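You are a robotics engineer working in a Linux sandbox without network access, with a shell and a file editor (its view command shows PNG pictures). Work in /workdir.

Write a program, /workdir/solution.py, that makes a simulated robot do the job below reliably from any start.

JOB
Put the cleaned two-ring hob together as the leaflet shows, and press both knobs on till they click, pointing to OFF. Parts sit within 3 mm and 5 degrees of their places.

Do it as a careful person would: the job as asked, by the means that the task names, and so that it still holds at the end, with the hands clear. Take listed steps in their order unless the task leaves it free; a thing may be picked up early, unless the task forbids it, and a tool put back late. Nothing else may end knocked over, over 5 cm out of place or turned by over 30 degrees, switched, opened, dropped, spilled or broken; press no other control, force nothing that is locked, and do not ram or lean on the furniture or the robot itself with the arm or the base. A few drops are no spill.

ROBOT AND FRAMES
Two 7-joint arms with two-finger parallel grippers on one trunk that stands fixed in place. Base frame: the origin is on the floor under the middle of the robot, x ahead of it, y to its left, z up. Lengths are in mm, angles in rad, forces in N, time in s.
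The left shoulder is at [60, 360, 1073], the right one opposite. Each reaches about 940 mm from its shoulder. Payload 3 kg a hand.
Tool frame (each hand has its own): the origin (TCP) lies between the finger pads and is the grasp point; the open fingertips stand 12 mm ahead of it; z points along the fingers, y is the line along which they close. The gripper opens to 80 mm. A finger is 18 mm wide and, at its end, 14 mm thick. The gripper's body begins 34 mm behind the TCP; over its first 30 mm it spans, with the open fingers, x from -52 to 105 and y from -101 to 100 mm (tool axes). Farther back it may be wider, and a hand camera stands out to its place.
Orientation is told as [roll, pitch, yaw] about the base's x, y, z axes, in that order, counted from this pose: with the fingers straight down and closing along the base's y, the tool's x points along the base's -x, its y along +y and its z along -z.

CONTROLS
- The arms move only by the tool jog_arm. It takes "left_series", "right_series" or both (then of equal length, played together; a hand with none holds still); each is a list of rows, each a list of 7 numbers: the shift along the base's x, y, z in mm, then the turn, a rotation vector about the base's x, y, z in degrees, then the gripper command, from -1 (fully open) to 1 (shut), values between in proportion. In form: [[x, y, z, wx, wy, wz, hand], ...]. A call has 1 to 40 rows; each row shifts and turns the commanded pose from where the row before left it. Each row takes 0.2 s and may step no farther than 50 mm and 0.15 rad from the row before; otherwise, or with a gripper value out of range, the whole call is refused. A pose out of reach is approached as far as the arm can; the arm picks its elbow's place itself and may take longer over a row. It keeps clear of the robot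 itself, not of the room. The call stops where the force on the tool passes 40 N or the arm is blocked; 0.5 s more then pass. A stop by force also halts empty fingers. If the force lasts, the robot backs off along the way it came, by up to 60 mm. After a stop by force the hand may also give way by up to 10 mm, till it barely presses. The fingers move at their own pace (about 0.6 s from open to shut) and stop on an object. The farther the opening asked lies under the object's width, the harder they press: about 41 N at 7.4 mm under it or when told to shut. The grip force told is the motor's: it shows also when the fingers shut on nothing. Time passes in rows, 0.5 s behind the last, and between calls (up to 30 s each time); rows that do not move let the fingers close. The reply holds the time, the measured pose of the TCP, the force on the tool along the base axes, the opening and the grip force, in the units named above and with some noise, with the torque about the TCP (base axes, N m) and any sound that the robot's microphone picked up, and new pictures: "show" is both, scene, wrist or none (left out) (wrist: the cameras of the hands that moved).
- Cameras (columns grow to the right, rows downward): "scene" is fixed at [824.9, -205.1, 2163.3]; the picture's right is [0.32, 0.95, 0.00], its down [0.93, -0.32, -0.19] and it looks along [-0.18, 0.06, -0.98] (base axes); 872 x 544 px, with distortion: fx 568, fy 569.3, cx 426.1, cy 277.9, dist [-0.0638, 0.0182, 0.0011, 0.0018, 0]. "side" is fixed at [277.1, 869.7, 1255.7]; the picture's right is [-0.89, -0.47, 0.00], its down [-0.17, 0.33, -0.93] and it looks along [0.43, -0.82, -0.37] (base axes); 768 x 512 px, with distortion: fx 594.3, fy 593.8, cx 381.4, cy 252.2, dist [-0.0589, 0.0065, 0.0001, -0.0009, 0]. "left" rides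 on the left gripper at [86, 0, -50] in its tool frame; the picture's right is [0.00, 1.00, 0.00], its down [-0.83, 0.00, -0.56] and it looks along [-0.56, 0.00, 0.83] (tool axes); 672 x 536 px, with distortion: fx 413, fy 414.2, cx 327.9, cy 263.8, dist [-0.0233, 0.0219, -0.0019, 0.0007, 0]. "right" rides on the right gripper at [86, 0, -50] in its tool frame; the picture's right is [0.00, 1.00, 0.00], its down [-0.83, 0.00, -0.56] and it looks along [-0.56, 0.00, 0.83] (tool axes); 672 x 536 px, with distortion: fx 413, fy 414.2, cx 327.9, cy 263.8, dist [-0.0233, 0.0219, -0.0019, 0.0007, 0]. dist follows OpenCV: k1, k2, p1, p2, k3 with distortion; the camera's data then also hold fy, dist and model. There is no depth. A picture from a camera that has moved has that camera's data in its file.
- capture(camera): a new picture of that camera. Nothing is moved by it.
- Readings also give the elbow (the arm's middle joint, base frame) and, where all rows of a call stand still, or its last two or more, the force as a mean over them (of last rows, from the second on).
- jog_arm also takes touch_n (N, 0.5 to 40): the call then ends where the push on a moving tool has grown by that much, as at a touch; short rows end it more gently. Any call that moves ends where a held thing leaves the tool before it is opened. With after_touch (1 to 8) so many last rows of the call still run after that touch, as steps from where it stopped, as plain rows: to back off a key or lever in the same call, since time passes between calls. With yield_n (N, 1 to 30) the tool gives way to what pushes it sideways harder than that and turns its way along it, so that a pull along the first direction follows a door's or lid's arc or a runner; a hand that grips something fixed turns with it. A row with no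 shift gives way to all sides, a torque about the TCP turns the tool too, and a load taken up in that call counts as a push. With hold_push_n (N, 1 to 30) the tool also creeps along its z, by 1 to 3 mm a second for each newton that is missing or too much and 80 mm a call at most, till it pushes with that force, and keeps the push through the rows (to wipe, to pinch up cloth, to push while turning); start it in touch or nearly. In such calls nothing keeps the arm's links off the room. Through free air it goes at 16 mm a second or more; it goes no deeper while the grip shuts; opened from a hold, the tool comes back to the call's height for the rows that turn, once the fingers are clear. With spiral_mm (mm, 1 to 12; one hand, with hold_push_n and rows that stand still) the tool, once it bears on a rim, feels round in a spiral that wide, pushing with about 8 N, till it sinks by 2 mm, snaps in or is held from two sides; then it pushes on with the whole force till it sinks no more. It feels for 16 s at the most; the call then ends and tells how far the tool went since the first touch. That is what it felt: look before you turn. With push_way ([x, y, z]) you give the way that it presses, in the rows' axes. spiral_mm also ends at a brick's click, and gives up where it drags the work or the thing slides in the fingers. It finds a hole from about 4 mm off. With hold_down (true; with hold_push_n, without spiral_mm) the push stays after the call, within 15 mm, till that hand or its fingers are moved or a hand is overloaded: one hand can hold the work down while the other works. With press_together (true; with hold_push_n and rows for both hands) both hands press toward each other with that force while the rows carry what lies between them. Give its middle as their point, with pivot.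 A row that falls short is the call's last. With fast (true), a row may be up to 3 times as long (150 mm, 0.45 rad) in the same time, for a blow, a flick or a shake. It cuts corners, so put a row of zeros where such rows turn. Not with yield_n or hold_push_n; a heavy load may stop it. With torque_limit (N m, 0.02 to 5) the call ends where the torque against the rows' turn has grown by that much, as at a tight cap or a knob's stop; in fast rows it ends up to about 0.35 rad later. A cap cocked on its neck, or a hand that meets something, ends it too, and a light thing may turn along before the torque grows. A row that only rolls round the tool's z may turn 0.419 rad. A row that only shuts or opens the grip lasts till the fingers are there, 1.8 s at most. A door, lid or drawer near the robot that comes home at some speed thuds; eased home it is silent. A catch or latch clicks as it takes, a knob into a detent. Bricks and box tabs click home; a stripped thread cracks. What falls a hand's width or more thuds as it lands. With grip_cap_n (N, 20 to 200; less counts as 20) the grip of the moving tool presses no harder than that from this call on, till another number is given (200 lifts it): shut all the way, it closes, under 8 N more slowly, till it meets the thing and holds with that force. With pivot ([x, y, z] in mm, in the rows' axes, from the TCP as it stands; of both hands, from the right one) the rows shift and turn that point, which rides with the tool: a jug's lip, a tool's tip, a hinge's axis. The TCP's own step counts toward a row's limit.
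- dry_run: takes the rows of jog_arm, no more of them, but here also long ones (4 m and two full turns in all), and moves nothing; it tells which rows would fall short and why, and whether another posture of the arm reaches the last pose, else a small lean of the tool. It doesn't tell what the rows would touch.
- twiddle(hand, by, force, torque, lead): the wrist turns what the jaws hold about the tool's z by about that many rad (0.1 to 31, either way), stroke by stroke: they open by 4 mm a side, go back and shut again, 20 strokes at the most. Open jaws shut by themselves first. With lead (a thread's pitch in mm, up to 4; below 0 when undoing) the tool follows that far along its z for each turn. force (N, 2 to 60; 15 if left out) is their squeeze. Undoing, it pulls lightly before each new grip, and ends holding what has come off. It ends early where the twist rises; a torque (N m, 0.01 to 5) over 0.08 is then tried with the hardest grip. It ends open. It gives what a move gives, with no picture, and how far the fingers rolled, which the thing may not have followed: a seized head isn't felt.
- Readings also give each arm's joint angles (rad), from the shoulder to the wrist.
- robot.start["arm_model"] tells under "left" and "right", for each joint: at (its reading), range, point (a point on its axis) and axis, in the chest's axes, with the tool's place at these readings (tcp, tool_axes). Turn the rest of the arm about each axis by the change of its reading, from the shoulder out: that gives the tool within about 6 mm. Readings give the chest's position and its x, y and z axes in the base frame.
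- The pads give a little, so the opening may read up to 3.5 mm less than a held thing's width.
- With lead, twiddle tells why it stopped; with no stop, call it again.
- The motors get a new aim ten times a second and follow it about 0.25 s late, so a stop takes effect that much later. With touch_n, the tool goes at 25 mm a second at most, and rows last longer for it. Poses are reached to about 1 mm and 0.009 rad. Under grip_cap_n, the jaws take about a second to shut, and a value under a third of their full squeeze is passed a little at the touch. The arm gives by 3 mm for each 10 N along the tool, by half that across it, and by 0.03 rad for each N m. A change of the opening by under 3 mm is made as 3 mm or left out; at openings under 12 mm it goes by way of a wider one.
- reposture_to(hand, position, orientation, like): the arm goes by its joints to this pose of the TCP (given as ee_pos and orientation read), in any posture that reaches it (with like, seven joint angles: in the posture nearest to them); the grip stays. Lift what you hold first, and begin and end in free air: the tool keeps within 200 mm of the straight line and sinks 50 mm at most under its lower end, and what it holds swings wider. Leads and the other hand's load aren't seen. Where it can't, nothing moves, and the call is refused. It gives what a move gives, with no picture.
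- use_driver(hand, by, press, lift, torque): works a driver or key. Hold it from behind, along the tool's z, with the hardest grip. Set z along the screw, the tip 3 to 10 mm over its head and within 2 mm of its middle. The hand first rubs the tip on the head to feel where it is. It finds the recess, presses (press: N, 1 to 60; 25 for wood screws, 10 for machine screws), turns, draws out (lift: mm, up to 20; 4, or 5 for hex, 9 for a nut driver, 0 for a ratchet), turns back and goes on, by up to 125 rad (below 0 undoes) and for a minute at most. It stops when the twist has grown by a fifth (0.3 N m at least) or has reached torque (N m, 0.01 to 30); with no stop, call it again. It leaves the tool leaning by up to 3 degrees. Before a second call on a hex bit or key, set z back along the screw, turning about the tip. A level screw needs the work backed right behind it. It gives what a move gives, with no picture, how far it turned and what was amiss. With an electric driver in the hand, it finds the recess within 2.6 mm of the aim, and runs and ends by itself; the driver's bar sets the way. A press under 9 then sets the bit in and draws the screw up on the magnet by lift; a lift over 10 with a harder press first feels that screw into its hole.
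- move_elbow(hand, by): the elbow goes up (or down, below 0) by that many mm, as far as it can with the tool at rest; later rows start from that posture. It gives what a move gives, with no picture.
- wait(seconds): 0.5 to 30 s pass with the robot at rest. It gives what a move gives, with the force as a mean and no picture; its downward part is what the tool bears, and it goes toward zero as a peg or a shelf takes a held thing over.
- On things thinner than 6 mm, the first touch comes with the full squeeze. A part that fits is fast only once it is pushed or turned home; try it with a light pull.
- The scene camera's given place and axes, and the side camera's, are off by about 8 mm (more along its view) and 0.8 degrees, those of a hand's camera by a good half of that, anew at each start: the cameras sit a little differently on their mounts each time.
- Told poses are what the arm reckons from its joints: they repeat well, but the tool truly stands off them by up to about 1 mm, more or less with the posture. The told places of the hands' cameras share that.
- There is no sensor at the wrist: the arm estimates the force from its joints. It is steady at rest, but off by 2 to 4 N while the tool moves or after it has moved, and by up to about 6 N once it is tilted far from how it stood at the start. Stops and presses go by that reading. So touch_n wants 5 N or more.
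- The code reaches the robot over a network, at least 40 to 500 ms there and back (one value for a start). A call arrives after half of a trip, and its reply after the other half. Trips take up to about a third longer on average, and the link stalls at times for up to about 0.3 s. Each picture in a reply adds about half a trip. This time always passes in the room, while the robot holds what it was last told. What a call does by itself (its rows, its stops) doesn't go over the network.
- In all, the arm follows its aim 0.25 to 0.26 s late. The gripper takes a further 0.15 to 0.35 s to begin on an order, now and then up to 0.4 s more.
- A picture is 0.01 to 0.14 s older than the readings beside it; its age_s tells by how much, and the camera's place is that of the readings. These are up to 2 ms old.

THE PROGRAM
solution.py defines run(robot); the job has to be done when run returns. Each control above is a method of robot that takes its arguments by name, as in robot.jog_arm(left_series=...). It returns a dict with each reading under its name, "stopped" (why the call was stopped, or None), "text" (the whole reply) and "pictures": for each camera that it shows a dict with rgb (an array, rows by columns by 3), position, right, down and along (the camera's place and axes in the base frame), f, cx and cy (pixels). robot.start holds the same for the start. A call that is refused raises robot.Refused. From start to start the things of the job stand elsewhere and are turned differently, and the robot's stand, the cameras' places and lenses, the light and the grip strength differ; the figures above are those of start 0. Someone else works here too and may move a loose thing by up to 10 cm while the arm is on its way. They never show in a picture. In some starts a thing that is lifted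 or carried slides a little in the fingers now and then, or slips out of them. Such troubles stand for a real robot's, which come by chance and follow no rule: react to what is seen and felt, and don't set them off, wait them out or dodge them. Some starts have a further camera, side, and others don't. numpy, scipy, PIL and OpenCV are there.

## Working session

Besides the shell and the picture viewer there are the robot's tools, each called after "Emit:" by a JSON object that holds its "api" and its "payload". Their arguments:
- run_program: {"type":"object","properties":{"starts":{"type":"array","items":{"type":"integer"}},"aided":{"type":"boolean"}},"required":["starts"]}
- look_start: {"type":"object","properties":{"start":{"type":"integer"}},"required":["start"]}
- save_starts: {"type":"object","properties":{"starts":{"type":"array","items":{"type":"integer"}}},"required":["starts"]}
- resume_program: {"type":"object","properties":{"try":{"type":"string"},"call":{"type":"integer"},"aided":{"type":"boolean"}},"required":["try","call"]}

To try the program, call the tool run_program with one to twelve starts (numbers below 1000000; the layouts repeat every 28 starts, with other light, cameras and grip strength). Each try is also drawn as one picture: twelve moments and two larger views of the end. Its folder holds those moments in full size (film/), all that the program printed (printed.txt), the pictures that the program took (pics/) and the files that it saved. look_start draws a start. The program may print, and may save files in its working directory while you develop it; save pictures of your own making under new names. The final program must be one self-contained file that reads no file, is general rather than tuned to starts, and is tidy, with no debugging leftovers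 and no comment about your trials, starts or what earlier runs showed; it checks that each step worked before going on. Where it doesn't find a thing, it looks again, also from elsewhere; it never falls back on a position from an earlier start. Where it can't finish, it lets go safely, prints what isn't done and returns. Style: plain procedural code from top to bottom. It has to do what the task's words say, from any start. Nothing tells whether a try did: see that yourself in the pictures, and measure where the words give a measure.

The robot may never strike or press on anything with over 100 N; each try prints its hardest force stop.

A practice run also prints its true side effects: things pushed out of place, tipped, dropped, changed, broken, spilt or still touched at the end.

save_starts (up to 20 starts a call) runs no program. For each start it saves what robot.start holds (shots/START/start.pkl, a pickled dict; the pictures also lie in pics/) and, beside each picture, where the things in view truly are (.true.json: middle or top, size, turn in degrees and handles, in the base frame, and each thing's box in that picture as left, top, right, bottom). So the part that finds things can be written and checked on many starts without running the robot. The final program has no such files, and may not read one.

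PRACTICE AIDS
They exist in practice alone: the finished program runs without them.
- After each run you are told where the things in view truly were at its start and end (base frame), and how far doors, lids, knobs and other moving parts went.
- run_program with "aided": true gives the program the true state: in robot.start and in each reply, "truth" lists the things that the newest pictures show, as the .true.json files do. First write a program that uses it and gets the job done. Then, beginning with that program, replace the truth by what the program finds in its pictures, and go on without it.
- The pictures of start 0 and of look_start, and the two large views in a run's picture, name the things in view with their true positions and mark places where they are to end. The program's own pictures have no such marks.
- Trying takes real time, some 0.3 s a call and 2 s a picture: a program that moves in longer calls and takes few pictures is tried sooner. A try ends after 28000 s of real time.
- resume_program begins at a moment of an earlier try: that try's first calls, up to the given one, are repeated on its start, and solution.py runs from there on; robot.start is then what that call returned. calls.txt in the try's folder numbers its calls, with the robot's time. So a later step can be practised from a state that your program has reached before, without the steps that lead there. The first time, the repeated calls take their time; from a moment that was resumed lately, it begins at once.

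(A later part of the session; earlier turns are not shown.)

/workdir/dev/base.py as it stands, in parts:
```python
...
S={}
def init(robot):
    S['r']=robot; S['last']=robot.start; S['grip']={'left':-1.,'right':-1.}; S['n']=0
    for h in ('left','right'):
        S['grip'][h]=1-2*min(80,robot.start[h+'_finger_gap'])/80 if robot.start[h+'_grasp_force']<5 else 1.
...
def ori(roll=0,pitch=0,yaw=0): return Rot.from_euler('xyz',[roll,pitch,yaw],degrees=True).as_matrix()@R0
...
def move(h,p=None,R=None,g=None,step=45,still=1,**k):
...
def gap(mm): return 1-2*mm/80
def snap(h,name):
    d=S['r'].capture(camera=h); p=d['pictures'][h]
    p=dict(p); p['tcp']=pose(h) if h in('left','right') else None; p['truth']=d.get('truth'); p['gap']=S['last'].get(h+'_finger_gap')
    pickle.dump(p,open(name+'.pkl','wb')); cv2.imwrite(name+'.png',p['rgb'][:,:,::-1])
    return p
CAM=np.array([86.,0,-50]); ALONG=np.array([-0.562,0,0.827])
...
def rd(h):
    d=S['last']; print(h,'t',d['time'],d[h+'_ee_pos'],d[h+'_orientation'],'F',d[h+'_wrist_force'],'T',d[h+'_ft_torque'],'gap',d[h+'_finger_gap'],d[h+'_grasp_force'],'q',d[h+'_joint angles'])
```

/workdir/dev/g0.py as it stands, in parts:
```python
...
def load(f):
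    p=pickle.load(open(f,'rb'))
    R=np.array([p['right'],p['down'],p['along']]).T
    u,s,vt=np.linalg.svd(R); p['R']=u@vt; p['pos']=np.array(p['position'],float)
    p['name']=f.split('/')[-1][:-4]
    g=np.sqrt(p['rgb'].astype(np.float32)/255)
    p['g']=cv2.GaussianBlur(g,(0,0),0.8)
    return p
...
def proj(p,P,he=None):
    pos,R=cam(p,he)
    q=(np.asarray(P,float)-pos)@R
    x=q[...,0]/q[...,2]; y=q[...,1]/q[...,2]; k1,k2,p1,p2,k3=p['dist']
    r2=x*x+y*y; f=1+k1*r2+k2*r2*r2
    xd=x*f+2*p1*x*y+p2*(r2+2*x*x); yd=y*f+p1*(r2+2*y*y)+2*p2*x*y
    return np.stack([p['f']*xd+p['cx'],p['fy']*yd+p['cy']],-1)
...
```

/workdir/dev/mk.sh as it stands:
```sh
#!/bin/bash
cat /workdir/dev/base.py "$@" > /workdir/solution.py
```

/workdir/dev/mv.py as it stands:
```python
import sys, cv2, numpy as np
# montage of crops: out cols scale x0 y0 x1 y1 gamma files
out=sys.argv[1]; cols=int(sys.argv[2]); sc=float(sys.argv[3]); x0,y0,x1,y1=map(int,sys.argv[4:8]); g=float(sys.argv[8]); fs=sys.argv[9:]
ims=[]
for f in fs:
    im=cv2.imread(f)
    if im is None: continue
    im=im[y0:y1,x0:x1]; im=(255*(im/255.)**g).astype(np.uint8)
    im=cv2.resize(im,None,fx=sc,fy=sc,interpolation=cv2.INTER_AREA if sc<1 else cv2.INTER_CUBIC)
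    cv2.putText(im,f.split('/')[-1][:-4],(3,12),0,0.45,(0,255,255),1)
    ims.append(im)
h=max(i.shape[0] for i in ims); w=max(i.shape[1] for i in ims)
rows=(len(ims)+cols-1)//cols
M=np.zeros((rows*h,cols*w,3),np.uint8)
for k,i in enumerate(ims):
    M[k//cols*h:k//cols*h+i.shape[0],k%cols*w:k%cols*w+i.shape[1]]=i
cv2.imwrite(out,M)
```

View /tmp/a.png

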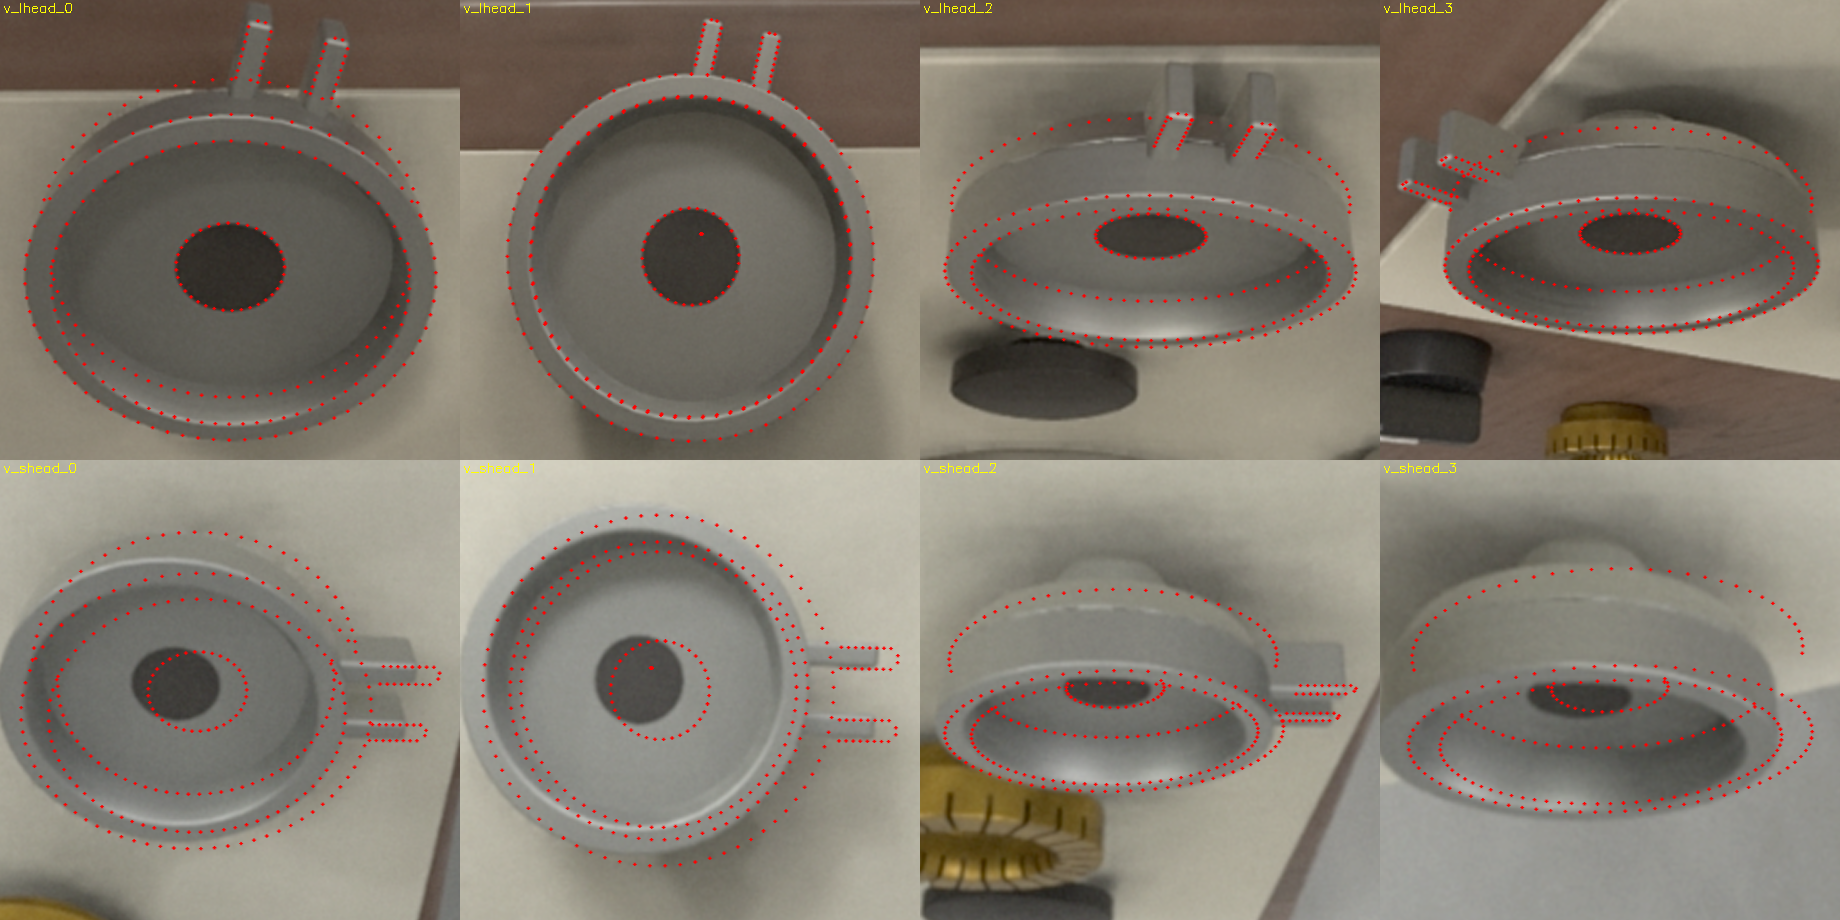

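```bash
cd /workdir; python3 - <<'E'
s=open('/workdir/dev/base.py').read()
s=s.replace("d=S['r'].capture(camera=h); p=d['pictures'][h]\n","d=S['r'].capture(camera=h); p=d['pictures'][h]\n    if 'left_ee_pos' in d: S['last']=d\n    else: print('capture keys',list(d))\n")
open('/workdir/dev/base.py','w').write(s)
E
cat > dev/e3.py <<'E'
def run(robot):
    init(robot)
    T=robot.start['truth']
    hy=[t for t in T if t['name']=='two-ring hob'][0]['centre'][1]+10
    move('left',[480,380,1200])
    for h,by,sg in(('right',-135,1),('left',130,-1)):
        def views(name,c,vs):
            for i,(dist,roll,pitch,yaw) in enumerate(vs):
                R=ori(roll,pitch,yaw)
                p=np.array(c,float)-R@ALONG*dist-R@CAM
                move(h,p,R,still=2); print(name,i,np.round(p),end=' '); rd(h)
                snap(h,f'c_{h}_{name}_{i}')
        views('base',[729,hy+by,905],[(140,0,0,0),(140,0,20,0),(150,0,-20,0),(140,0,0,70),(140,0,0,-70),(230,0,0,0)])
        views('spin',[601,hy,900],[(130,0,0,0),(130,0,0,80),(130,0,0,-80),(130,0,30,0),(280,0,0,0)])
        move(h,[680,hy-sg*10,945],ori())
        for g in(80,56,30,8):
            move(h,g=gap(g),still=5); snap(h,f'c_{h}_fing_{g}')
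        move(h,[600,hy,1050],g=-1)
        move(h,[480,-sg*420,1150])
E
dev/mk.sh dev/e3.py
```

```text
(no output)
```

Emit:
{"api": "run_program", "payload": {"starts": [0,1,2,10], "aided": true}}

```text
start 0: the program ran to its end; ended at 114 s after 67 calls; force stops 0; side effects: none; picture: runs/005_start0/film.png
truly, at the start (base frame, mm): large drip pan middle [841.0, 253.0, 832.0], turned -93.0 degrees; large burner head middle [573.0, -645.0, 836.0], turned -103.0 degrees; large flame ring middle [689.0, 411.0, 832.0], turned -93.0 degrees; large burner cap middle [784.0, 406.0, 830.0], turned -93.0 degrees; large pan support middle [644.0, 258.0, 861.0], turned -93.0 degrees; small drip pan middle [831.0, -505.0, 832.0], turned -90.0 degrees; small burner head middle [602.0, 453.0, 836.0], turned 177.0 degrees; small flame ring middle [684.0, -842.0, 829.0], turned -112.0 degrees; small burner cap middle [692.0, -675.0, 830.0], turned 140.0 degrees; small pan support middle [644.0, -500.0, 856.0], turned -90.0 degrees; wok ring middle [877.0, -696.0, 835.0], turned 154.0 degrees; two-ring hob knob middle [868.0, 391.0, 837.0], turned -38.0 degrees; two-ring hob knob middle [594.0, -792.0, 834.0], turned 91.0 degrees; two-ring hob middle [701.0, -140.0, 875.0], turned -90.0 degrees; drying mat middle [743.0, 323.0, 821.0], turned -93.0 degrees; leaflet middle [898.0, -130.0, 1090.0], turned -90.0 degrees
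truly, at the end (base frame, mm): large drip pan middle [841.0, 253.0, 832.0], turned -93.0 degrees; large burner head middle [573.0, -645.0, 836.0], turned -103.0 degrees; large flame ring middle [689.0, 411.0, 832.0], turned -93.0 degrees; large burner cap middle [784.0, 406.0, 830.0], turned -93.0 degrees; large pan support middle [644.0, 258.0, 861.0], turned -93.0 degrees; small drip pan middle [831.0, -505.0, 832.0], turned -90.0 degrees; small burner head middle [602.0, 453.0, 836.0], turned 177.0 degrees; small flame ring middle [684.0, -842.0, 829.0], turned -112.0 degrees; small burner cap middle [692.0, -675.0, 830.0], turned 140.0 degrees; small pan support middle [644.0, -500.0, 856.0], turned -90.0 degrees; wok ring middle [877.0, -696.0, 835.0], turned 154.0 degrees; two-ring hob knob middle [868.0, 391.0, 837.0], turned -38.0 degrees; two-ring hob knob middle [594.0, -792.0, 834.0], turned 91.0 degrees; drying mat middle [743.0, 323.0, 821.0], turned -93.0 degrees
truly, parts that move: top left dish cupboard drawer slides from 0 (shut) to 308 (open) mm: 0 at the start, 0 to 0 on the way, 0 at the end
75.] left t 65.7 [705.1, -0.2, 974.9] [0.002, -0.344, 0.003] F [0.7, -0.2, 0.6] T [0.13, 0.18, 0.02] gap 80.0 0.0 q [0.503, 0.543, 0.035, 1.639, -0.305, 0.682, 0.744]
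capture keys ['stopped', 'text', 'taken', 'truth', 'pictures']
base 3 [732.   7. 971.] left t 69.3 [730.5, 6.9, 970.8] [0.002, -0.002, 1.219] F [-0.2, -0.8, -1.0] T [0.0, -0.06, 0.16] gap 80.0 0.0 q [0.532, 0.789, -0.075, 1.148, 0.056, 1.208, 1.679]
capture keys ['stopped', 'text', 'taken', 'truth', 'pictures']
base 4 [732.  -7. 971.] left t 74.5 [732.7, -7.3, 971.2] [0.0, 0.001, -1.22] F [1.0, -0.3, -1.9] T [0.09, 0.17, 0.16] gap 80.0 0.0 q [0.319, 0.852, 0.304, 1.068, -0.239, 1.257, -0.621]
capture keys ['stopped', 'text', 'taken', 'truth', 'pictures']
base 5 [ 686.    0. 1045.] left t 77.9 [685.2, -0.0, 1044.8] [-0.004, 0.0, -0.004] F [-0.1, 1.2, -1.3] T [-0.03, 0.09, 0.12] gap 80.0 0.1 q [0.422, 0.585, 0.136, 1.304, -0.077, 1.255, 0.557]
capture keys ['stopped', 'text', 'taken', 'truth', 'pictures']
spin 0 [ 614. -130.  958.] left t 80.3 [614.1, -130.5, 956.9] [0.002, 0.0, 0.0] F [0.2, -0.3, -1.2] T [-0.02, 0.13, 0.13] gap 80.0 0.0 q [0.611, 0.726, 0.161, 1.299, -0.119, 1.127, 0.784]
capture keys ['stopped', 'text', 'taken', 'truth', 'pictures']
spin 1 [ 603. -117.  958.] left t 83.9 [603.9, -117.1, 958.7] [0.0, 0.003, 1.398] F [0.3, 0.5, -1.5] T [-0.05, 0.17, 0.04] gap 80.0 0.1 q [0.815, 0.656, -0.126, 1.408, 0.091, 1.08, 2.07]
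capture keys ['stopped', 'text', 'taken', 'truth', 'pictures']
spin 2 [ 603. -143.  958.] left t 89.5 [603.4, -143.0, 956.3] [0.001, -0.002, -1.393] F [-0.2, 0.5, -0.9] T [0.05, 0.07, 0.1] gap 80.0 0.0 q [0.51, 0.749, 0.339, 1.297, -0.253, 1.134, -0.524]
capture keys ['stopped', 'text', 'taken', 'truth', 'pictures']
spin 3 [ 641. -130.  943.] left t 92.0 [620.1, -136.3, 949.7] [-0.099, 0.238, -0.78] F [0.5, 0.2, -2.4] T [0.04, 0.05, 0.08] gap 80.0 0.1 q [0.642, 1.192, 0.222, 0.452, -0.115, 1.747, -0.024]
capture keys ['stopped', 'text', 'taken', 'truth', 'pictures']
spin 4 [ 530. -130. 1082.] left t 95.1 [529.3, -129.9, 1082.6] [-0.004, -0.003, 0.005] F [0.1, 0.7, 0.0] T [0.04, 0.0, -0.01] gap 80.0 0.0 q [0.737, 0.401, 0.086, 1.491, -0.035, 1.246, 0.833]
capture keys ['stopped', 'text', 'taken', 'truth', 'pictures']
capture keys ['stopped', 'text', 'taken', 'truth', 'pictures']
capture keys ['stopped', 'text', 'taken', 'truth', 'pictures']
capture keys ['stopped', 'text', 'taken', 'truth', 'pictures']
capture keys ['stopped', 'text', 'taken', 'truth', 'pictures']

start 1: the program ran to its end; ended at 109 s after 67 calls; force stops 0; side effects: none; picture: runs/005_start1/film.png
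truly, at the start (base frame, mm): large drip pan middle [840.0, 304.0, 832.0], turned -93.0 degrees; large burner head middle [603.0, -614.0, 836.0], turned 25.0 degrees; large flame ring middle [698.0, 501.0, 832.0], turned -32.0 degrees; large burner cap middle [803.0, 478.0, 830.0], turned -98.0 degrees; large pan support middle [643.0, 308.0, 861.0], turned -93.0 degrees; small drip pan middle [831.0, -479.0, 832.0], turned -90.0 degrees; small burner head middle [560.0, 480.0, 836.0], turned -172.0 degrees; small flame ring middle [653.0, -723.0, 832.0], turned 83.0 degrees; small burner cap middle [737.0, -689.0, 830.0], turned -40.0 degrees; small pan support middle [644.0, -475.0, 856.0], turned -90.0 degrees; wok ring middle [857.0, -686.0, 835.0], turned 94.0 degrees; two-ring hob knob middle [893.0, 461.0, 837.0], turned -6.0 degrees; two-ring hob knob middle [579.0, -720.0, 837.0], turned 164.0 degrees; leaflet middle [898.0, -80.0, 1090.0], turned -90.0 degrees; two-ring hob middle [701.0, -90.0, 875.0], turned -90.0 degrees; drying mat middle [742.0, 374.0, 821.0], turned -93.0 degrees
truly, at the end (base frame, mm): large drip pan middle [840.0, 304.0, 832.0], turned -93.0 degrees; large burner head middle [603.0, -614.0, 836.0], turned 25.0 degrees; large flame ring middle [698.0, 501.0, 832.0], turned -32.0 degrees; large burner cap middle [803.0, 478.0, 830.0], turned -98.0 degrees; large pan support middle [643.0, 308.0, 861.0], turned -93.0 degrees; small drip pan middle [831.0, -479.0, 832.0], turned -90.0 degrees; small burner head middle [560.0, 480.0, 836.0], turned -172.0 degrees; small flame ring middle [653.0, -723.0, 832.0], turned 83.0 degrees; small burner cap middle [737.0, -689.0, 830.0], turned -40.0 degrees; small pan support middle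 [644.0, -475.0, 856.0], turned -90.0 degrees; wok ring middle [857.0, -686.0, 835.0], turned 94.0 degrees; two-ring hob knob middle [893.0, 461.0, 837.0], turned -6.0 degrees; two-ring hob knob middle [579.0, -720.0, 837.0], turned 164.0 degrees; drying mat middle [742.0, 374.0, 821.0], turned -93.0 degrees; drying mat middle [751.0, -560.0, 821.0], turned -90.0 degrees
truly, parts that move: top right dish cupboard drawer slides from 0 (shut) to 308 (open) mm: 0 at the start, 0 to 0 on the way, 0 at the end; top left dish cupboard drawer slides from 0 (shut) to 308 (open) mm: 0 at the start, 0 to 0 on the way, 0 at the end
 975.] left t 62.9 [705.3, 50.5, 975.3] [-0.005, -0.349, 0.007] F [0.9, 0.7, -1.9] T [-0.14, 0.01, -0.14] gap 80.0 0.1 q [0.543, 0.469, -0.087, 1.768, -0.204, 0.6, 0.628]
capture keys ['stopped', 'text', 'taken', 'truth', 'pictures']
base 3 [732.  57. 971.] left t 66.1 [731.2, 56.8, 969.9] [0.002, 0.004, 1.22] F [-2.7, 1.0, 1.8] T [-0.15, -0.29, -0.06] gap 80.0 0.1 q [0.562, 0.703, -0.194, 1.307, 0.141, 1.147, 1.574]
capture keys ['stopped', 'text', 'taken', 'truth', 'pictures']
base 4 [732.  43. 971.] left t 71.2 [731.1, 42.3, 970.7] [0.0, 0.0, -1.219] F [-0.3, 0.8, -1.0] T [-0.18, 0.11, -0.02] gap 80.0 0.1 q [0.293, 0.728, 0.215, 1.267, -0.154, 1.162, -0.702]
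capture keys ['stopped', 'text', 'taken', 'truth', 'pictures']
base 5 [ 686.   50. 1045.] left t 74.4 [686.8, 50.3, 1045.8] [-0.003, -0.005, 0.0] F [-0.1, -1.0, 0.4] T [0.06, 0.05, -0.08] gap 80.0 0.0 q [0.426, 0.492, 0.042, 1.445, -0.021, 1.199, 0.469]
capture keys ['stopped', 'text', 'taken', 'truth', 'pictures']
spin 0 [614. -80. 958.] left t 76.7 [613.5, -80.1, 956.6] [-0.002, 0.005, -0.002] F [-0.6, 1.2, -1.5] T [-0.17, -0.02, -0.17] gap 80.0 0.1 q [0.597, 0.602, 0.093, 1.499, -0.056, 1.045, 0.7]
capture keys ['stopped', 'text', 'taken', 'truth', 'pictures']
spin 1 [603. -67. 958.] left t 80.1 [603.6, -67.4, 957.5] [0.004, -0.003, 1.395] F [-0.6, 0.6, 0.6] T [-0.08, -0.08, -0.13] gap 80.0 0.1 q [0.78, 0.553, -0.138, 1.581, 0.084, 1.018, 2.012]
capture keys ['stopped', 'text', 'taken', 'truth', 'pictures']
spin 2 [603. -93. 958.] left t 85.6 [603.3, -93.0, 957.5] [-0.005, 0.002, -1.395] F [-0.3, 1.0, -0.8] T [-0.1, 0.06, -0.12] gap 80.0 0.0 q [0.435, 0.628, 0.332, 1.492, -0.216, 1.063, -0.581]
capture keys ['stopped', 'text', 'taken', 'truth', 'pictures']
spin 3 [641. -80. 943.] left t 88.4 [630.4, -82.7, 947.0] [-0.079, 0.397, -0.379] F [0.3, 1.2, 0.2] T [-0.31, 0.13, 0.04] gap 80.0 0.0 q [0.557, 1.183, 0.182, 0.473, 0.016, 1.854, 0.297]
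capture keys ['stopped', 'text', 'taken', 'truth', 'pictures']
spin 4 [ 530.  -80. 1082.] left t 91.2 [529.7, -79.7, 1081.1] [0.0, 0.002, 0.0] F [-1.5, 1.4, -2.4] T [-0.24, -0.07, -0.01] gap 80.0 0.0 q [0.632, 0.288, 0.136, 1.662, -0.04, 1.197, 0.777]
capture keys ['stopped', 'text', 'taken', 'truth', 'pictures']
capture keys ['stopped', 'text', 'taken', 'truth', 'pictures']
capture keys ['stopped', 'text', 'taken', 'truth', 'pictures']
capture keys ['stopped', 'text', 'taken', 'truth', 'pictures']
capture keys ['stopped', 'text', 'taken', 'truth', 'pictures']

start 2: the program ran to its end; ended at 123 s after 67 calls; force stops 0; side effects: none; picture: runs/005_start2/film.png
truly, at the start (base frame, mm): large drip pan middle [851.0, 305.0, 832.0], turned -90.0 degrees; large burner head middle [597.0, -598.0, 836.0], turned -50.0 degrees; large flame ring middle [691.0, 455.0, 832.0], turned -90.0 degrees; large burner cap middle [789.0, 500.0, 830.0], turned -172.0 degrees; large pan support middle [654.0, 300.0, 861.0], turned -90.0 degrees; small drip pan middle [831.0, -455.0, 832.0], turned -90.0 degrees; small burner head middle [585.0, 471.0, 836.0], turned -49.0 degrees; small flame ring middle [691.0, -580.0, 832.0], turned -90.0 degrees; small burner cap middle [726.0, -655.0, 830.0], turned -90.0 degrees; small pan support middle [644.0, -450.0, 856.0], turned -90.0 degrees; wok ring middle [873.0, -624.0, 835.0], turned 53.0 degrees; two-ring hob knob middle [901.0, 492.0, 837.0], turned -72.0 degrees; two-ring hob knob middle [608.0, -741.0, 834.0], turned 84.0 degrees; leaflet middle [898.0, -80.0, 1090.0], turned -90.0 degrees; two-ring hob middle [701.0, -90.0, 875.0], turned -90.0 degrees
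truly, at the end (base frame, mm): large drip pan middle [851.0, 305.0, 832.0], turned -90.0 degrees; large burner head middle [597.0, -598.0, 836.0], turned -50.0 degrees; large flame ring middle [691.0, 455.0, 832.0], turned -90.0 degrees; large burner cap middle [789.0, 500.0, 830.0], turned -172.0 degrees; large pan support middle [654.0, 300.0, 861.0], turned -90.0 degrees; small drip pan middle [831.0, -455.0, 832.0], turned -90.0 degrees; small burner head middle [585.0, 471.0, 836.0], turned -49.0 degrees; small flame ring middle [691.0, -580.0, 832.0], turned -90.0 degrees; small burner cap middle [726.0, -655.0, 830.0], turned -90.0 degrees; small pan support middle [644.0, -450.0, 856.0], turned -90.0 degrees; wok ring middle [873.0, -624.0, 835.0], turned 53.0 degrees; two-ring hob knob middle [901.0, 492.0, 837.0], turned -72.0 degrees; two-ring hob knob middle [608.0, -741.0, 834.0], turned 84.0 degrees; drying mat middle [750.0, 370.0, 821.0], turned -90.0 degrees; drying mat middle [750.0, -535.0, 821.0], turned -90.0 degrees
truly, parts that move: top left dish cupboard drawer slides from 0 (shut) to 308 (open) mm: 0 at the start, 0 to 0 on the way, 0 at the end
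05.  50. 975.] left t 70.4 [705.2, 50.3, 976.0] [0.0, -0.347, 0.002] F [1.5, 2.6, 2.5] T [-0.14, 0.07, -0.08] gap 80.0 0.1 q [0.48, 0.468, -0.016, 1.765, -0.258, 0.613, 0.658]
capture keys ['stopped', 'text', 'taken', 'truth', 'pictures']
base 3 [732.  57. 971.] left t 74.2 [731.4, 56.9, 970.5] [0.0, 0.002, 1.217] F [-1.3, 2.8, 0.3] T [-0.38, -0.18, -0.13] gap 80.0 0.1 q [0.515, 0.698, -0.127, 1.307, 0.091, 1.141, 1.595]
capture keys ['stopped', 'text', 'taken', 'truth', 'pictures']
base 4 [732.  43. 971.] left t 79.8 [731.5, 42.1, 970.9] [0.002, 0.002, -1.218] F [-2.2, 2.4, 0.0] T [-0.3, -0.22, -0.06] gap 80.0 0.1 q [0.257, 0.735, 0.271, 1.264, -0.201, 1.168, -0.679]
capture keys ['stopped', 'text', 'taken', 'truth', 'pictures']
base 5 [ 686.   50. 1045.] left t 83.4 [685.4, 51.4, 1045.7] [-0.007, -0.002, 0.0] F [-0.6, 1.2, 1.3] T [-0.18, 0.01, 0.13] gap 80.0 0.1 q [0.375, 0.489, 0.105, 1.454, -0.045, 1.197, 0.483]
capture keys ['stopped', 'text', 'taken', 'truth', 'pictures']
spin 0 [614. -80. 958.] left t 86.2 [613.7, -80.8, 957.1] [0.002, -0.002, 0.0] F [0.1, 1.4, 0.1] T [-0.24, 0.15, -0.02] gap 80.0 0.1 q [0.559, 0.606, 0.143, 1.501, -0.098, 1.042, 0.726]
capture keys ['stopped', 'text', 'taken', 'truth', 'pictures']
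spin 1 [603. -67. 958.] left t 90.1 [604.2, -66.8, 957.7] [0.0, 0.002, 1.398] F [-0.4, 0.7, 0.7] T [-0.06, 0.07, 0.01] gap 80.0 0.1 q [0.737, 0.548, -0.086, 1.588, 0.056, 1.007, 2.032]
capture keys ['stopped', 'text', 'taken', 'truth', 'pictures']
spin 2 [603. -93. 958.] left t 96.0 [603.8, -93.0, 957.9] [0.002, -0.002, -1.4] F [-0.3, 1.1, -0.5] T [-0.1, 0.0, 0.03] gap 80.0 0.0 q [0.401, 0.632, 0.374, 1.496, -0.251, 1.059, -0.567]
capture keys ['stopped', 'text', 'taken', 'truth', 'pictures']
spin 3 [641. -80. 943.] left t 99.5 [630.2, -83.0, 946.6] [-0.077, 0.396, -0.379] F [-1.6, -0.5, -2.3] T [-0.13, -0.06, -0.18] gap 80.0 0.0 q [0.543, 1.161, 0.213, 0.522, -0.01, 1.831, 0.302]
capture keys ['stopped', 'text', 'taken', 'truth', 'pictures']
spin 4 [ 530.  -80. 1082.] left t 102.7 [530.0, -78.5, 1081.1] [0.0, 0.002, -0.002] F [1.0, 2.5, 0.1] T [-0.27, 0.1, -0.11] gap 80.0 0.1 q [0.586, 0.288, 0.187, 1.665, -0.056, 1.196, 0.784]
capture keys ['stopped', 'text', 'taken', 'truth', 'pictures']
capture keys ['stopped', 'text', 'taken', 'truth', 'pictures']
capture keys ['stopped', 'text', 'taken', 'truth', 'pictures']
capture keys ['stopped', 'text', 'taken', 'truth', 'pictures']
capture keys ['stopped', 'text', 'taken', 'truth', 'pictures']

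start 10: the program ran to its end; ended at 115 s after 67 calls; force stops 0; side effects: none; picture: runs/005_start10/film.png
truly, at the start (base frame, mm): large drip pan middle [851.0, 205.0, 832.0], turned -90.0 degrees; large burner head middle [599.0, -705.0, 836.0], turned -51.0 degrees; large flame ring middle [685.0, 408.0, 832.0], turned -85.0 degrees; large burner cap middle [775.0, 408.0, 830.0], turned 13.0 degrees; large pan support middle [654.0, 200.0, 861.0], turned -90.0 degrees; small drip pan middle [834.0, -564.0, 832.0], turned -91.0 degrees; small burner head middle [601.0, 389.0, 836.0], turned 92.0 degrees; small flame ring middle [742.0, -683.0, 832.0], turned 2.0 degrees; small burner cap middle [743.0, -849.0, 827.0], turned -61.0 degrees; small pan support middle [647.0, -557.0, 856.0], turned -91.0 degrees; wok ring middle [863.0, -725.0, 835.0], turned -1.0 degrees; two-ring hob knob middle [923.0, 428.0, 837.0], turned 170.0 degrees; two-ring hob knob middle [613.0, -858.0, 834.0], turned -159.0 degrees; drying mat middle [750.0, 270.0, 821.0], turned -90.0 degrees; leaflet middle [898.0, -180.0, 1090.0], turned -90.0 degrees; two-ring hob middle [701.0, -190.0, 875.0], turned -90.0 degrees
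truly, at the end (base frame, mm): large drip pan middle [851.0, 205.0, 832.0], turned -90.0 degrees; large burner head middle [599.0, -705.0, 836.0], turned -51.0 degrees; large flame ring middle [685.0, 408.0, 832.0], turned -85.0 degrees; large burner cap middle [775.0, 408.0, 830.0], turned 13.0 degrees; large pan support middle [654.0, 200.0, 861.0], turned -90.0 degrees; small drip pan middle [834.0, -564.0, 832.0], turned -91.0 degrees; small burner head middle [601.0, 389.0, 836.0], turned 92.0 degrees; small flame ring middle [742.0, -683.0, 832.0], turned 2.0 degrees; small burner cap middle [743.0, -849.0, 827.0], turned -61.0 degrees; small pan support middle [647.0, -557.0, 856.0], turned -91.0 degrees; wok ring middle [863.0, -725.0, 835.0], turned -1.0 degrees; two-ring hob knob middle [923.0, 428.0, 837.0], turned 170.0 degrees; two-ring hob knob middle [613.0, -858.0, 834.0], turned -159.0 degrees; two-ring hob middle [701.0, -190.0, 875.0], turned -90.0 degrees
truly, parts that move: top left dish cupboard drawer slides from 0 (shut) to 308 (open) mm: 0 at the start, 0 to 0 on the way, 0 at the end
 left t 65.5 [704.6, -49.7, 975.6] [0.005, -0.347, -0.005] F [0.0, 2.0, 1.6] T [-0.1, 0.12, -0.09] gap 80.0 0.0 q [0.522, 0.63, 0.093, 1.494, -0.363, 0.761, 0.817]
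capture keys ['stopped', 'text', 'taken', 'truth', 'pictures']
base 3 [732. -43. 971.] left t 69.2 [731.8, -42.8, 970.5] [0.005, -0.002, 1.227] F [0.8, -0.5, 0.9] T [0.08, 0.13, -0.04] gap 80.0 0.1 q [0.546, 0.941, -0.01, 0.88, 0.009, 1.326, 1.763]
capture keys ['stopped', 'text', 'taken', 'truth', 'pictures']
base 4 [732. -57. 971.] left t 74.5 [731.9, -56.8, 970.5] [-0.005, 0.004, -1.22] F [1.3, 3.7, 0.2] T [-0.21, 0.18, -0.02] gap 80.0 0.1 q [0.422, 1.026, 0.305, 0.756, -0.262, 1.395, -0.586]
capture keys ['stopped', 'text', 'taken', 'truth', 'pictures']
base 5 [ 686.  -50. 1045.] left t 77.9 [685.9, -49.6, 1045.1] [0.0, 0.002, -0.002] F [0.8, 1.0, -0.4] T [0.11, 0.04, -0.17] gap 80.0 0.0 q [0.483, 0.71, 0.154, 1.096, -0.103, 1.344, 0.621]
capture keys ['stopped', 'text', 'taken', 'truth', 'pictures']
spin 0 [ 614. -180.  958.] left t 80.4 [613.9, -180.0, 957.7] [0.001, -0.009, -0.002] F [0.2, 1.9, 1.0] T [-0.1, -0.09, -0.09] gap 80.0 0.1 q [0.679, 0.88, 0.164, 1.031, -0.141, 1.236, 0.829]
capture keys ['stopped', 'text', 'taken', 'truth', 'pictures']
spin 1 [ 603. -167.  958.] left t 84.2 [602.7, -167.2, 957.6] [0.004, 0.005, 1.4] F [1.5, 1.9, 2.5] T [-0.09, 0.21, -0.11] gap 80.0 0.1 q [0.942, 0.81, -0.269, 1.171, 0.216, 1.189, 2.072]
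capture keys ['stopped', 'text', 'taken', 'truth', 'pictures']
spin 2 [ 603. -193.  958.] left t 89.8 [603.4, -193.2, 957.2] [-0.005, 0.0, -1.394] F [1.2, 4.0, 2.4] T [-0.28, 0.07, -0.21] gap 80.0 0.0 q [0.684, 0.899, 0.194, 1.002, -0.155, 1.257, -0.539]
capture keys ['stopped', 'text', 'taken', 'truth', 'pictures']
spin 3 [ 641. -180.  943.] left t 91.6 [609.6, -189.7, 954.0] [-0.061, 0.092, -1.129] F [0.2, 2.9, 3.2] T [-0.15, -0.14, -0.16] gap 80.0 0.1 q [0.749, 1.229, 0.134, 0.384, -0.098, 1.641, -0.328]
capture keys ['stopped', 'text', 'taken', 'truth', 'pictures']
spin 4 [ 530. -180. 1082.] left t 95.2 [529.1, -179.2, 1082.1] [-0.002, 0.004, 0.0] F [1.5, 0.9, 0.8] T [0.1, 0.12, -0.21] gap 80.0 0.1 q [0.89, 0.545, -0.051, 1.269, 0.031, 1.33, 0.84]
capture keys ['stopped', 'text', 'taken', 'truth', 'pictures']
capture keys ['stopped', 'text', 'taken', 'truth', 'pictures']
capture keys ['stopped', 'text', 'taken', 'truth', 'pictures']
capture keys ['stopped', 'text', 'taken', 'truth', 'pictures']
capture keys ['stopped', 'text', 'taken', 'truth', 'pictures']
```

```bash
cd /workdir; ls runs
```

```text
003_start0
004_start0
005_start0
005_start1
005_start10
005_start2
```

```bash
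cd /workdir; sed -i "/capture keys/d; /if 'left_ee_pos' in d/d" dev/base.py; python3 dev/mv.py /tmp/a.png 1 2.4 0 360 672 536 0.6 runs/005_start0/c_right_fing_{80,30}.png runs/005_start1/c_left_fing_{56,8}.png; python3 - <<'E'
import sys; sys.path.insert(0,'/workdir/dev')
from g0 import *
import glob
for s in(0,1,2,10):
  for h in('left','right'):
    A=[]
    for f in sorted(glob.glob(f'/workdir/runs/005_start{s}/c_{h}*.pkl')):
        p=load(f); t,R=p['tcp']; A.append(np.r_[(R.T@(p['pos']-t)),Rot.from_matrix(R.T@p['R']).as_rotvec(degrees=True)])
    print(s,h,np.mean(A,0).round(2),np.std(A,0).round(2),[load(f'/workdir/runs/005_start{s}/c_{h}_fing_{g}.pkl')['gap'] for g in(80,56,30,8)])
E
```

```text
0 left [ 85.79   0.9  -50.76 -26.86 -26.73  87.01] [0.65 0.51 0.21 0.06 0.06 0.03] [80.0, 55.9, 30.0, 7.9]
0 right [ 86.23   0.22 -51.16 -26.87 -26.74  87.04] [0.19 0.2  0.15 0.07 0.07 0.03] [80.0, 55.9, 30.0, 7.9]
1 left [ 86.91   0.42 -50.6  -26.83 -26.78  87.07] [0.4  0.51 0.19 0.02 0.04 0.04] [80.0, 56.2, 30.0, 8.2]
1 right [ 8.626e+01 -2.000e-02 -5.123e+01 -2.683e+01 -2.680e+01  8.709e+01] [0.18 0.22 0.16 0.05 0.06 0.03] [80.0, 56.2, 30.0, 8.2]
2 left [ 87.    -0.62 -50.57 -26.75 -26.88  87.12] [0.43 0.62 0.19 0.04 0.04 0.04] [80.0, 55.9, 30.0, 7.9]
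2 right [ 86.25  -0.15 -51.21 -26.73 -26.85  87.13] [0.28 0.14 0.18 0.03 0.04 0.04] [80.0, 55.9, 30.0, 7.9]
10 left [ 86.63  -0.8  -50.65 -26.84 -26.82  87.15] [0.48 0.48 0.2  0.06 0.06 0.04] [80.0, 56.0, 29.9, 8.1]
10 right [ 86.31  -0.1  -51.16 -26.84 -26.81  87.18] [0.22 0.19 0.15 0.04 0.04 0.04] [80.0, 56.0, 29.9, 8.1]
```

View /tmp/a.png

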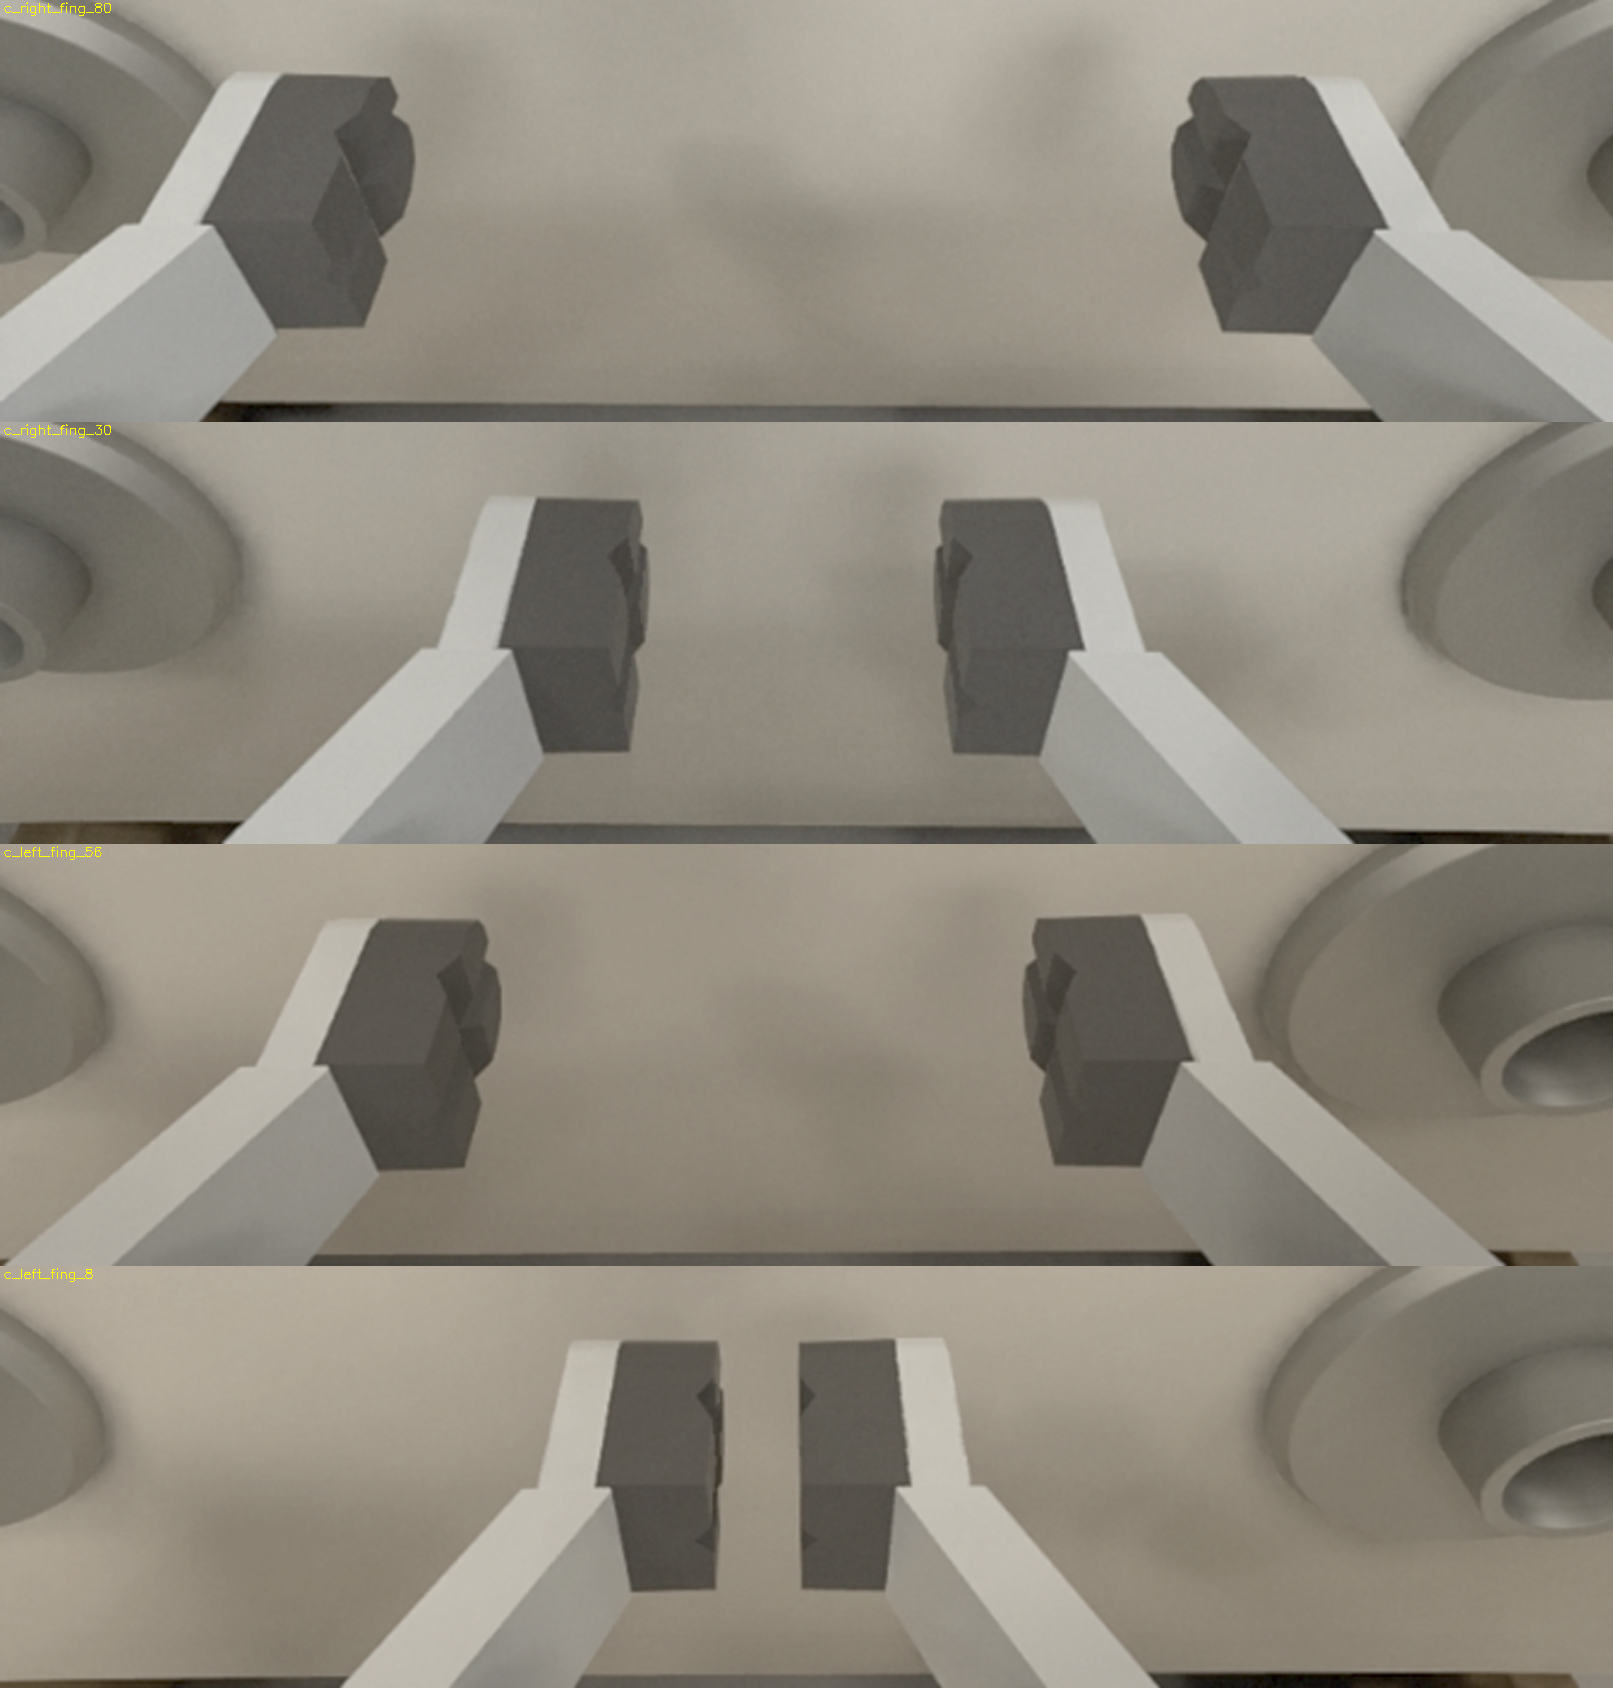

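```bash
cd /workdir; python3 - <<'E'
import sys; sys.path.insert(0,'/workdir/dev')
from g0 import *
import glob
np.set_printoptions(suppress=True,linewidth=200)
for s in(2,):
  for h in('left','right'):
    for f in sorted(glob.glob(f'/workdir/runs/005_start{s}/c_{h}*.pkl')):
        p=load(f); t,R=p['tcp']; 
        Rc=Rot.from_rotvec([-26.82,-26.82,87.1],degrees=True).as_matrix(); R2=p['R']@Rc.T
        print(p['name'],(p['pos']-t-R2@[86.2,0,-51.1]).round(2),(Rot.from_matrix(R2@R.T).as_rotvec()*1000).round(1))
E
```

```text
c_left_base_0 [-0.99 -0.46 -0.56] [-1.  -0.2 -0. ]
c_left_base_1 [-1.19 -1.02 -0.01] [-1.7 -0.8 -1.3]
c_left_base_2 [-0.76 -0.85 -0.43] [-1.2 -0.1 -0.2]
c_left_base_3 [-0.87 -0.9  -0.31] [-0.8 -0.7 -0.7]
c_left_base_4 [-1.35 -0.37 -0.55] [-0.2 -0.3 -0.1]
c_left_base_5 [-0.74 -0.87 -0.8 ] [-1.4  0.9 -1.6]
c_left_fing_30 [-0.9  -1.04 -0.67] [-1.6 -0.  -1. ]
c_left_fing_56 [-0.9  -1.04 -0.67] [-1.6 -0.  -1. ]
c_left_fing_8 [-0.9  -1.04 -0.67] [-1.7 -0.  -1. ]
c_left_fing_80 [-0.9  -1.04 -0.67] [-1.7 -0.  -1. ]
c_left_spin_0 [-1.08 -0.95 -0.5 ] [-2.5 -0.3 -0.3]
c_left_spin_1 [-1.08 -0.79 -0.71] [-1.7 -0.4 -1.2]
c_left_spin_2 [-1.06 -0.7  -0.45] [0.1 0.7 1.3]
c_left_spin_3 [-1.38 -0.4  -0.53] [-0.9  1.8 -0.4]
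c_left_spin_4 [-1.1  -0.82 -0.26] [-1.4 -0.1 -0.9]
c_right_base_0 [-0.04 -0.31  0.14] [-0.6  0.8 -1. ]
c_right_base_1 [-0.64 -0.17  0.33] [-0.3  1.6 -0.6]
c_right_base_2 [ 0.39 -0.41  0.41] [-1.   1.5  0. ]
c_right_base_3 [ 0.05 -0.33 -0.15] [-2.5 -0.3 -1.3]
c_right_base_4 [-0.14 -0.16  0.25] [-0.   0.7 -0.1]
c_right_base_5 [ 0.17 -0.35 -0.28] [-1.1  0.6 -1.9]
c_right_fing_30 [-0.16 -0.38 -0.09] [-1.9  0.3 -0.5]
c_right_fing_56 [-0.16 -0.38  0.01] [-1.9  0.3 -0.5]
c_right_fing_8 [-0.16 -0.38  0.01] [-1.9  0.2 -0.5]
c_right_fing_80 [-0.16 -0.38  0.01] [-1.9  0.3 -0.5]
c_right_spin_0 [-0.22 -0.26 -0.07] [-1.3  0.5 -2. ]
c_right_spin_1 [-0.03 -0.07  0.19] [-0.8 -0.4 -1.1]
c_right_spin_2 [-0.35 -0.3   0.28] [0.2 1.  0.4]
c_right_spin_3 [-0.53 -0.22  0.02] [-0.8  1.2 -1.2]
c_right_spin_4 [ 0.11 -0.03  0.36] [-0.8 -0.3  0.1]
```

```bash
cd /workdir; cat >> dev/g1.py <<'E'
CAM0=np.array([86.2,0,-51.1]); RC0=Rot.from_rotvec([-26.82,-26.82,87.1],degrees=True).as_matrix()
def retcp(p):
    p['Rt']=p['R']@RC0.T; p['t']=p['tcp'][0]; p['pos']=p['t']+p['Rt']@CAM0; return p
def C(s,h,n):
    p=retcp(load(f'/workdir/runs/005_start{s}/c_{h}_{n}.pkl')); p['hand']=f'{h[0].upper()}{s}_'; p['s']=s; return p
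def Rz(a): return Rot.from_euler('z',a,degrees=True).as_matrix()
E
cat > /tmp/t.py <<'E'
import sys; sys.path.insert(0,'/workdir/dev')
from g1 import *
he=np.array([0.75,1.69,3.48,4.43,-9.39,1.6])
a=C(0,'right','fing_80'); b=C(0,'right','fing_30')
def px(x,y): return np.array([(x+.5)/2.4-.5,(y%422+.5)/2.4-.5+360])
def f(n,u1,u2,u3,u4):
    obs=[]
    for p,u,sh in((a,u1,-40),(b,u2,-15),(a,u3,40),(b,u4,15)):
        obs.append((p,px(*u),sh))
    def r(x): return np.concatenate([proj(p,p['t']+p['Rt']@[x[0],sh+np.sign(sh)*x[1],x[2]],he)-u for p,u,sh in obs])
    o=least_squares(r,[0,5,0]); print(n,o.x.round(1),o.fun.round(1))
f('A',(283,74),(538,498),(1307,78),(1045,500))
f('B',(202,221),(499,646),(1388,229),(1085,649))
f('C',(277,328),(544,752),(1312,333),(1039,755))
f('D',(364,326),(630,751),(1222,330),(953,752))
f('E',(390,78),(639,501),(1199,79),(943,501))
f('F',(128,226),(423,648),(1467,232),(1161,653))
f('G',(213,227),(511,650),(1375,231),(1069,652))
E
python3 /tmp/t.py
```

```text
A [ 5.2  9.4 13.1] [-0.8  0.5 -0.3  0.3 -0.8 -0.6 -0.3 -0.3]
B [ 5.7  9.4 -2.4] [-0.7  0.8 -0.8  0.4 -0.7 -1.  -0.7 -0.2]
C [-11.1   7.9  -2.7] [-0.4  0.2 -0.2  0.1 -0.4 -0.1 -0.1 -0.3]
D [-11.7   0.1  -2.2] [-0.1  0.3 -0.3 -0.2 -0.2  0.1 -0.3 -0.1]
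E [ 3.1  0.  14.6] [-1.  -0.1 -0.2  0.  -1.  -0.1 -0.2  0.2]
F [ 5.4 15.7 -2.6] [-1.2  0.2 -0.6  0.8 -1.3 -0.7 -0.4 -0.3]
G [ 6.   8.1 -2.9] [-0.4 -0.1  0.   0.3 -0.4 -0.3  0.   0.1]
```

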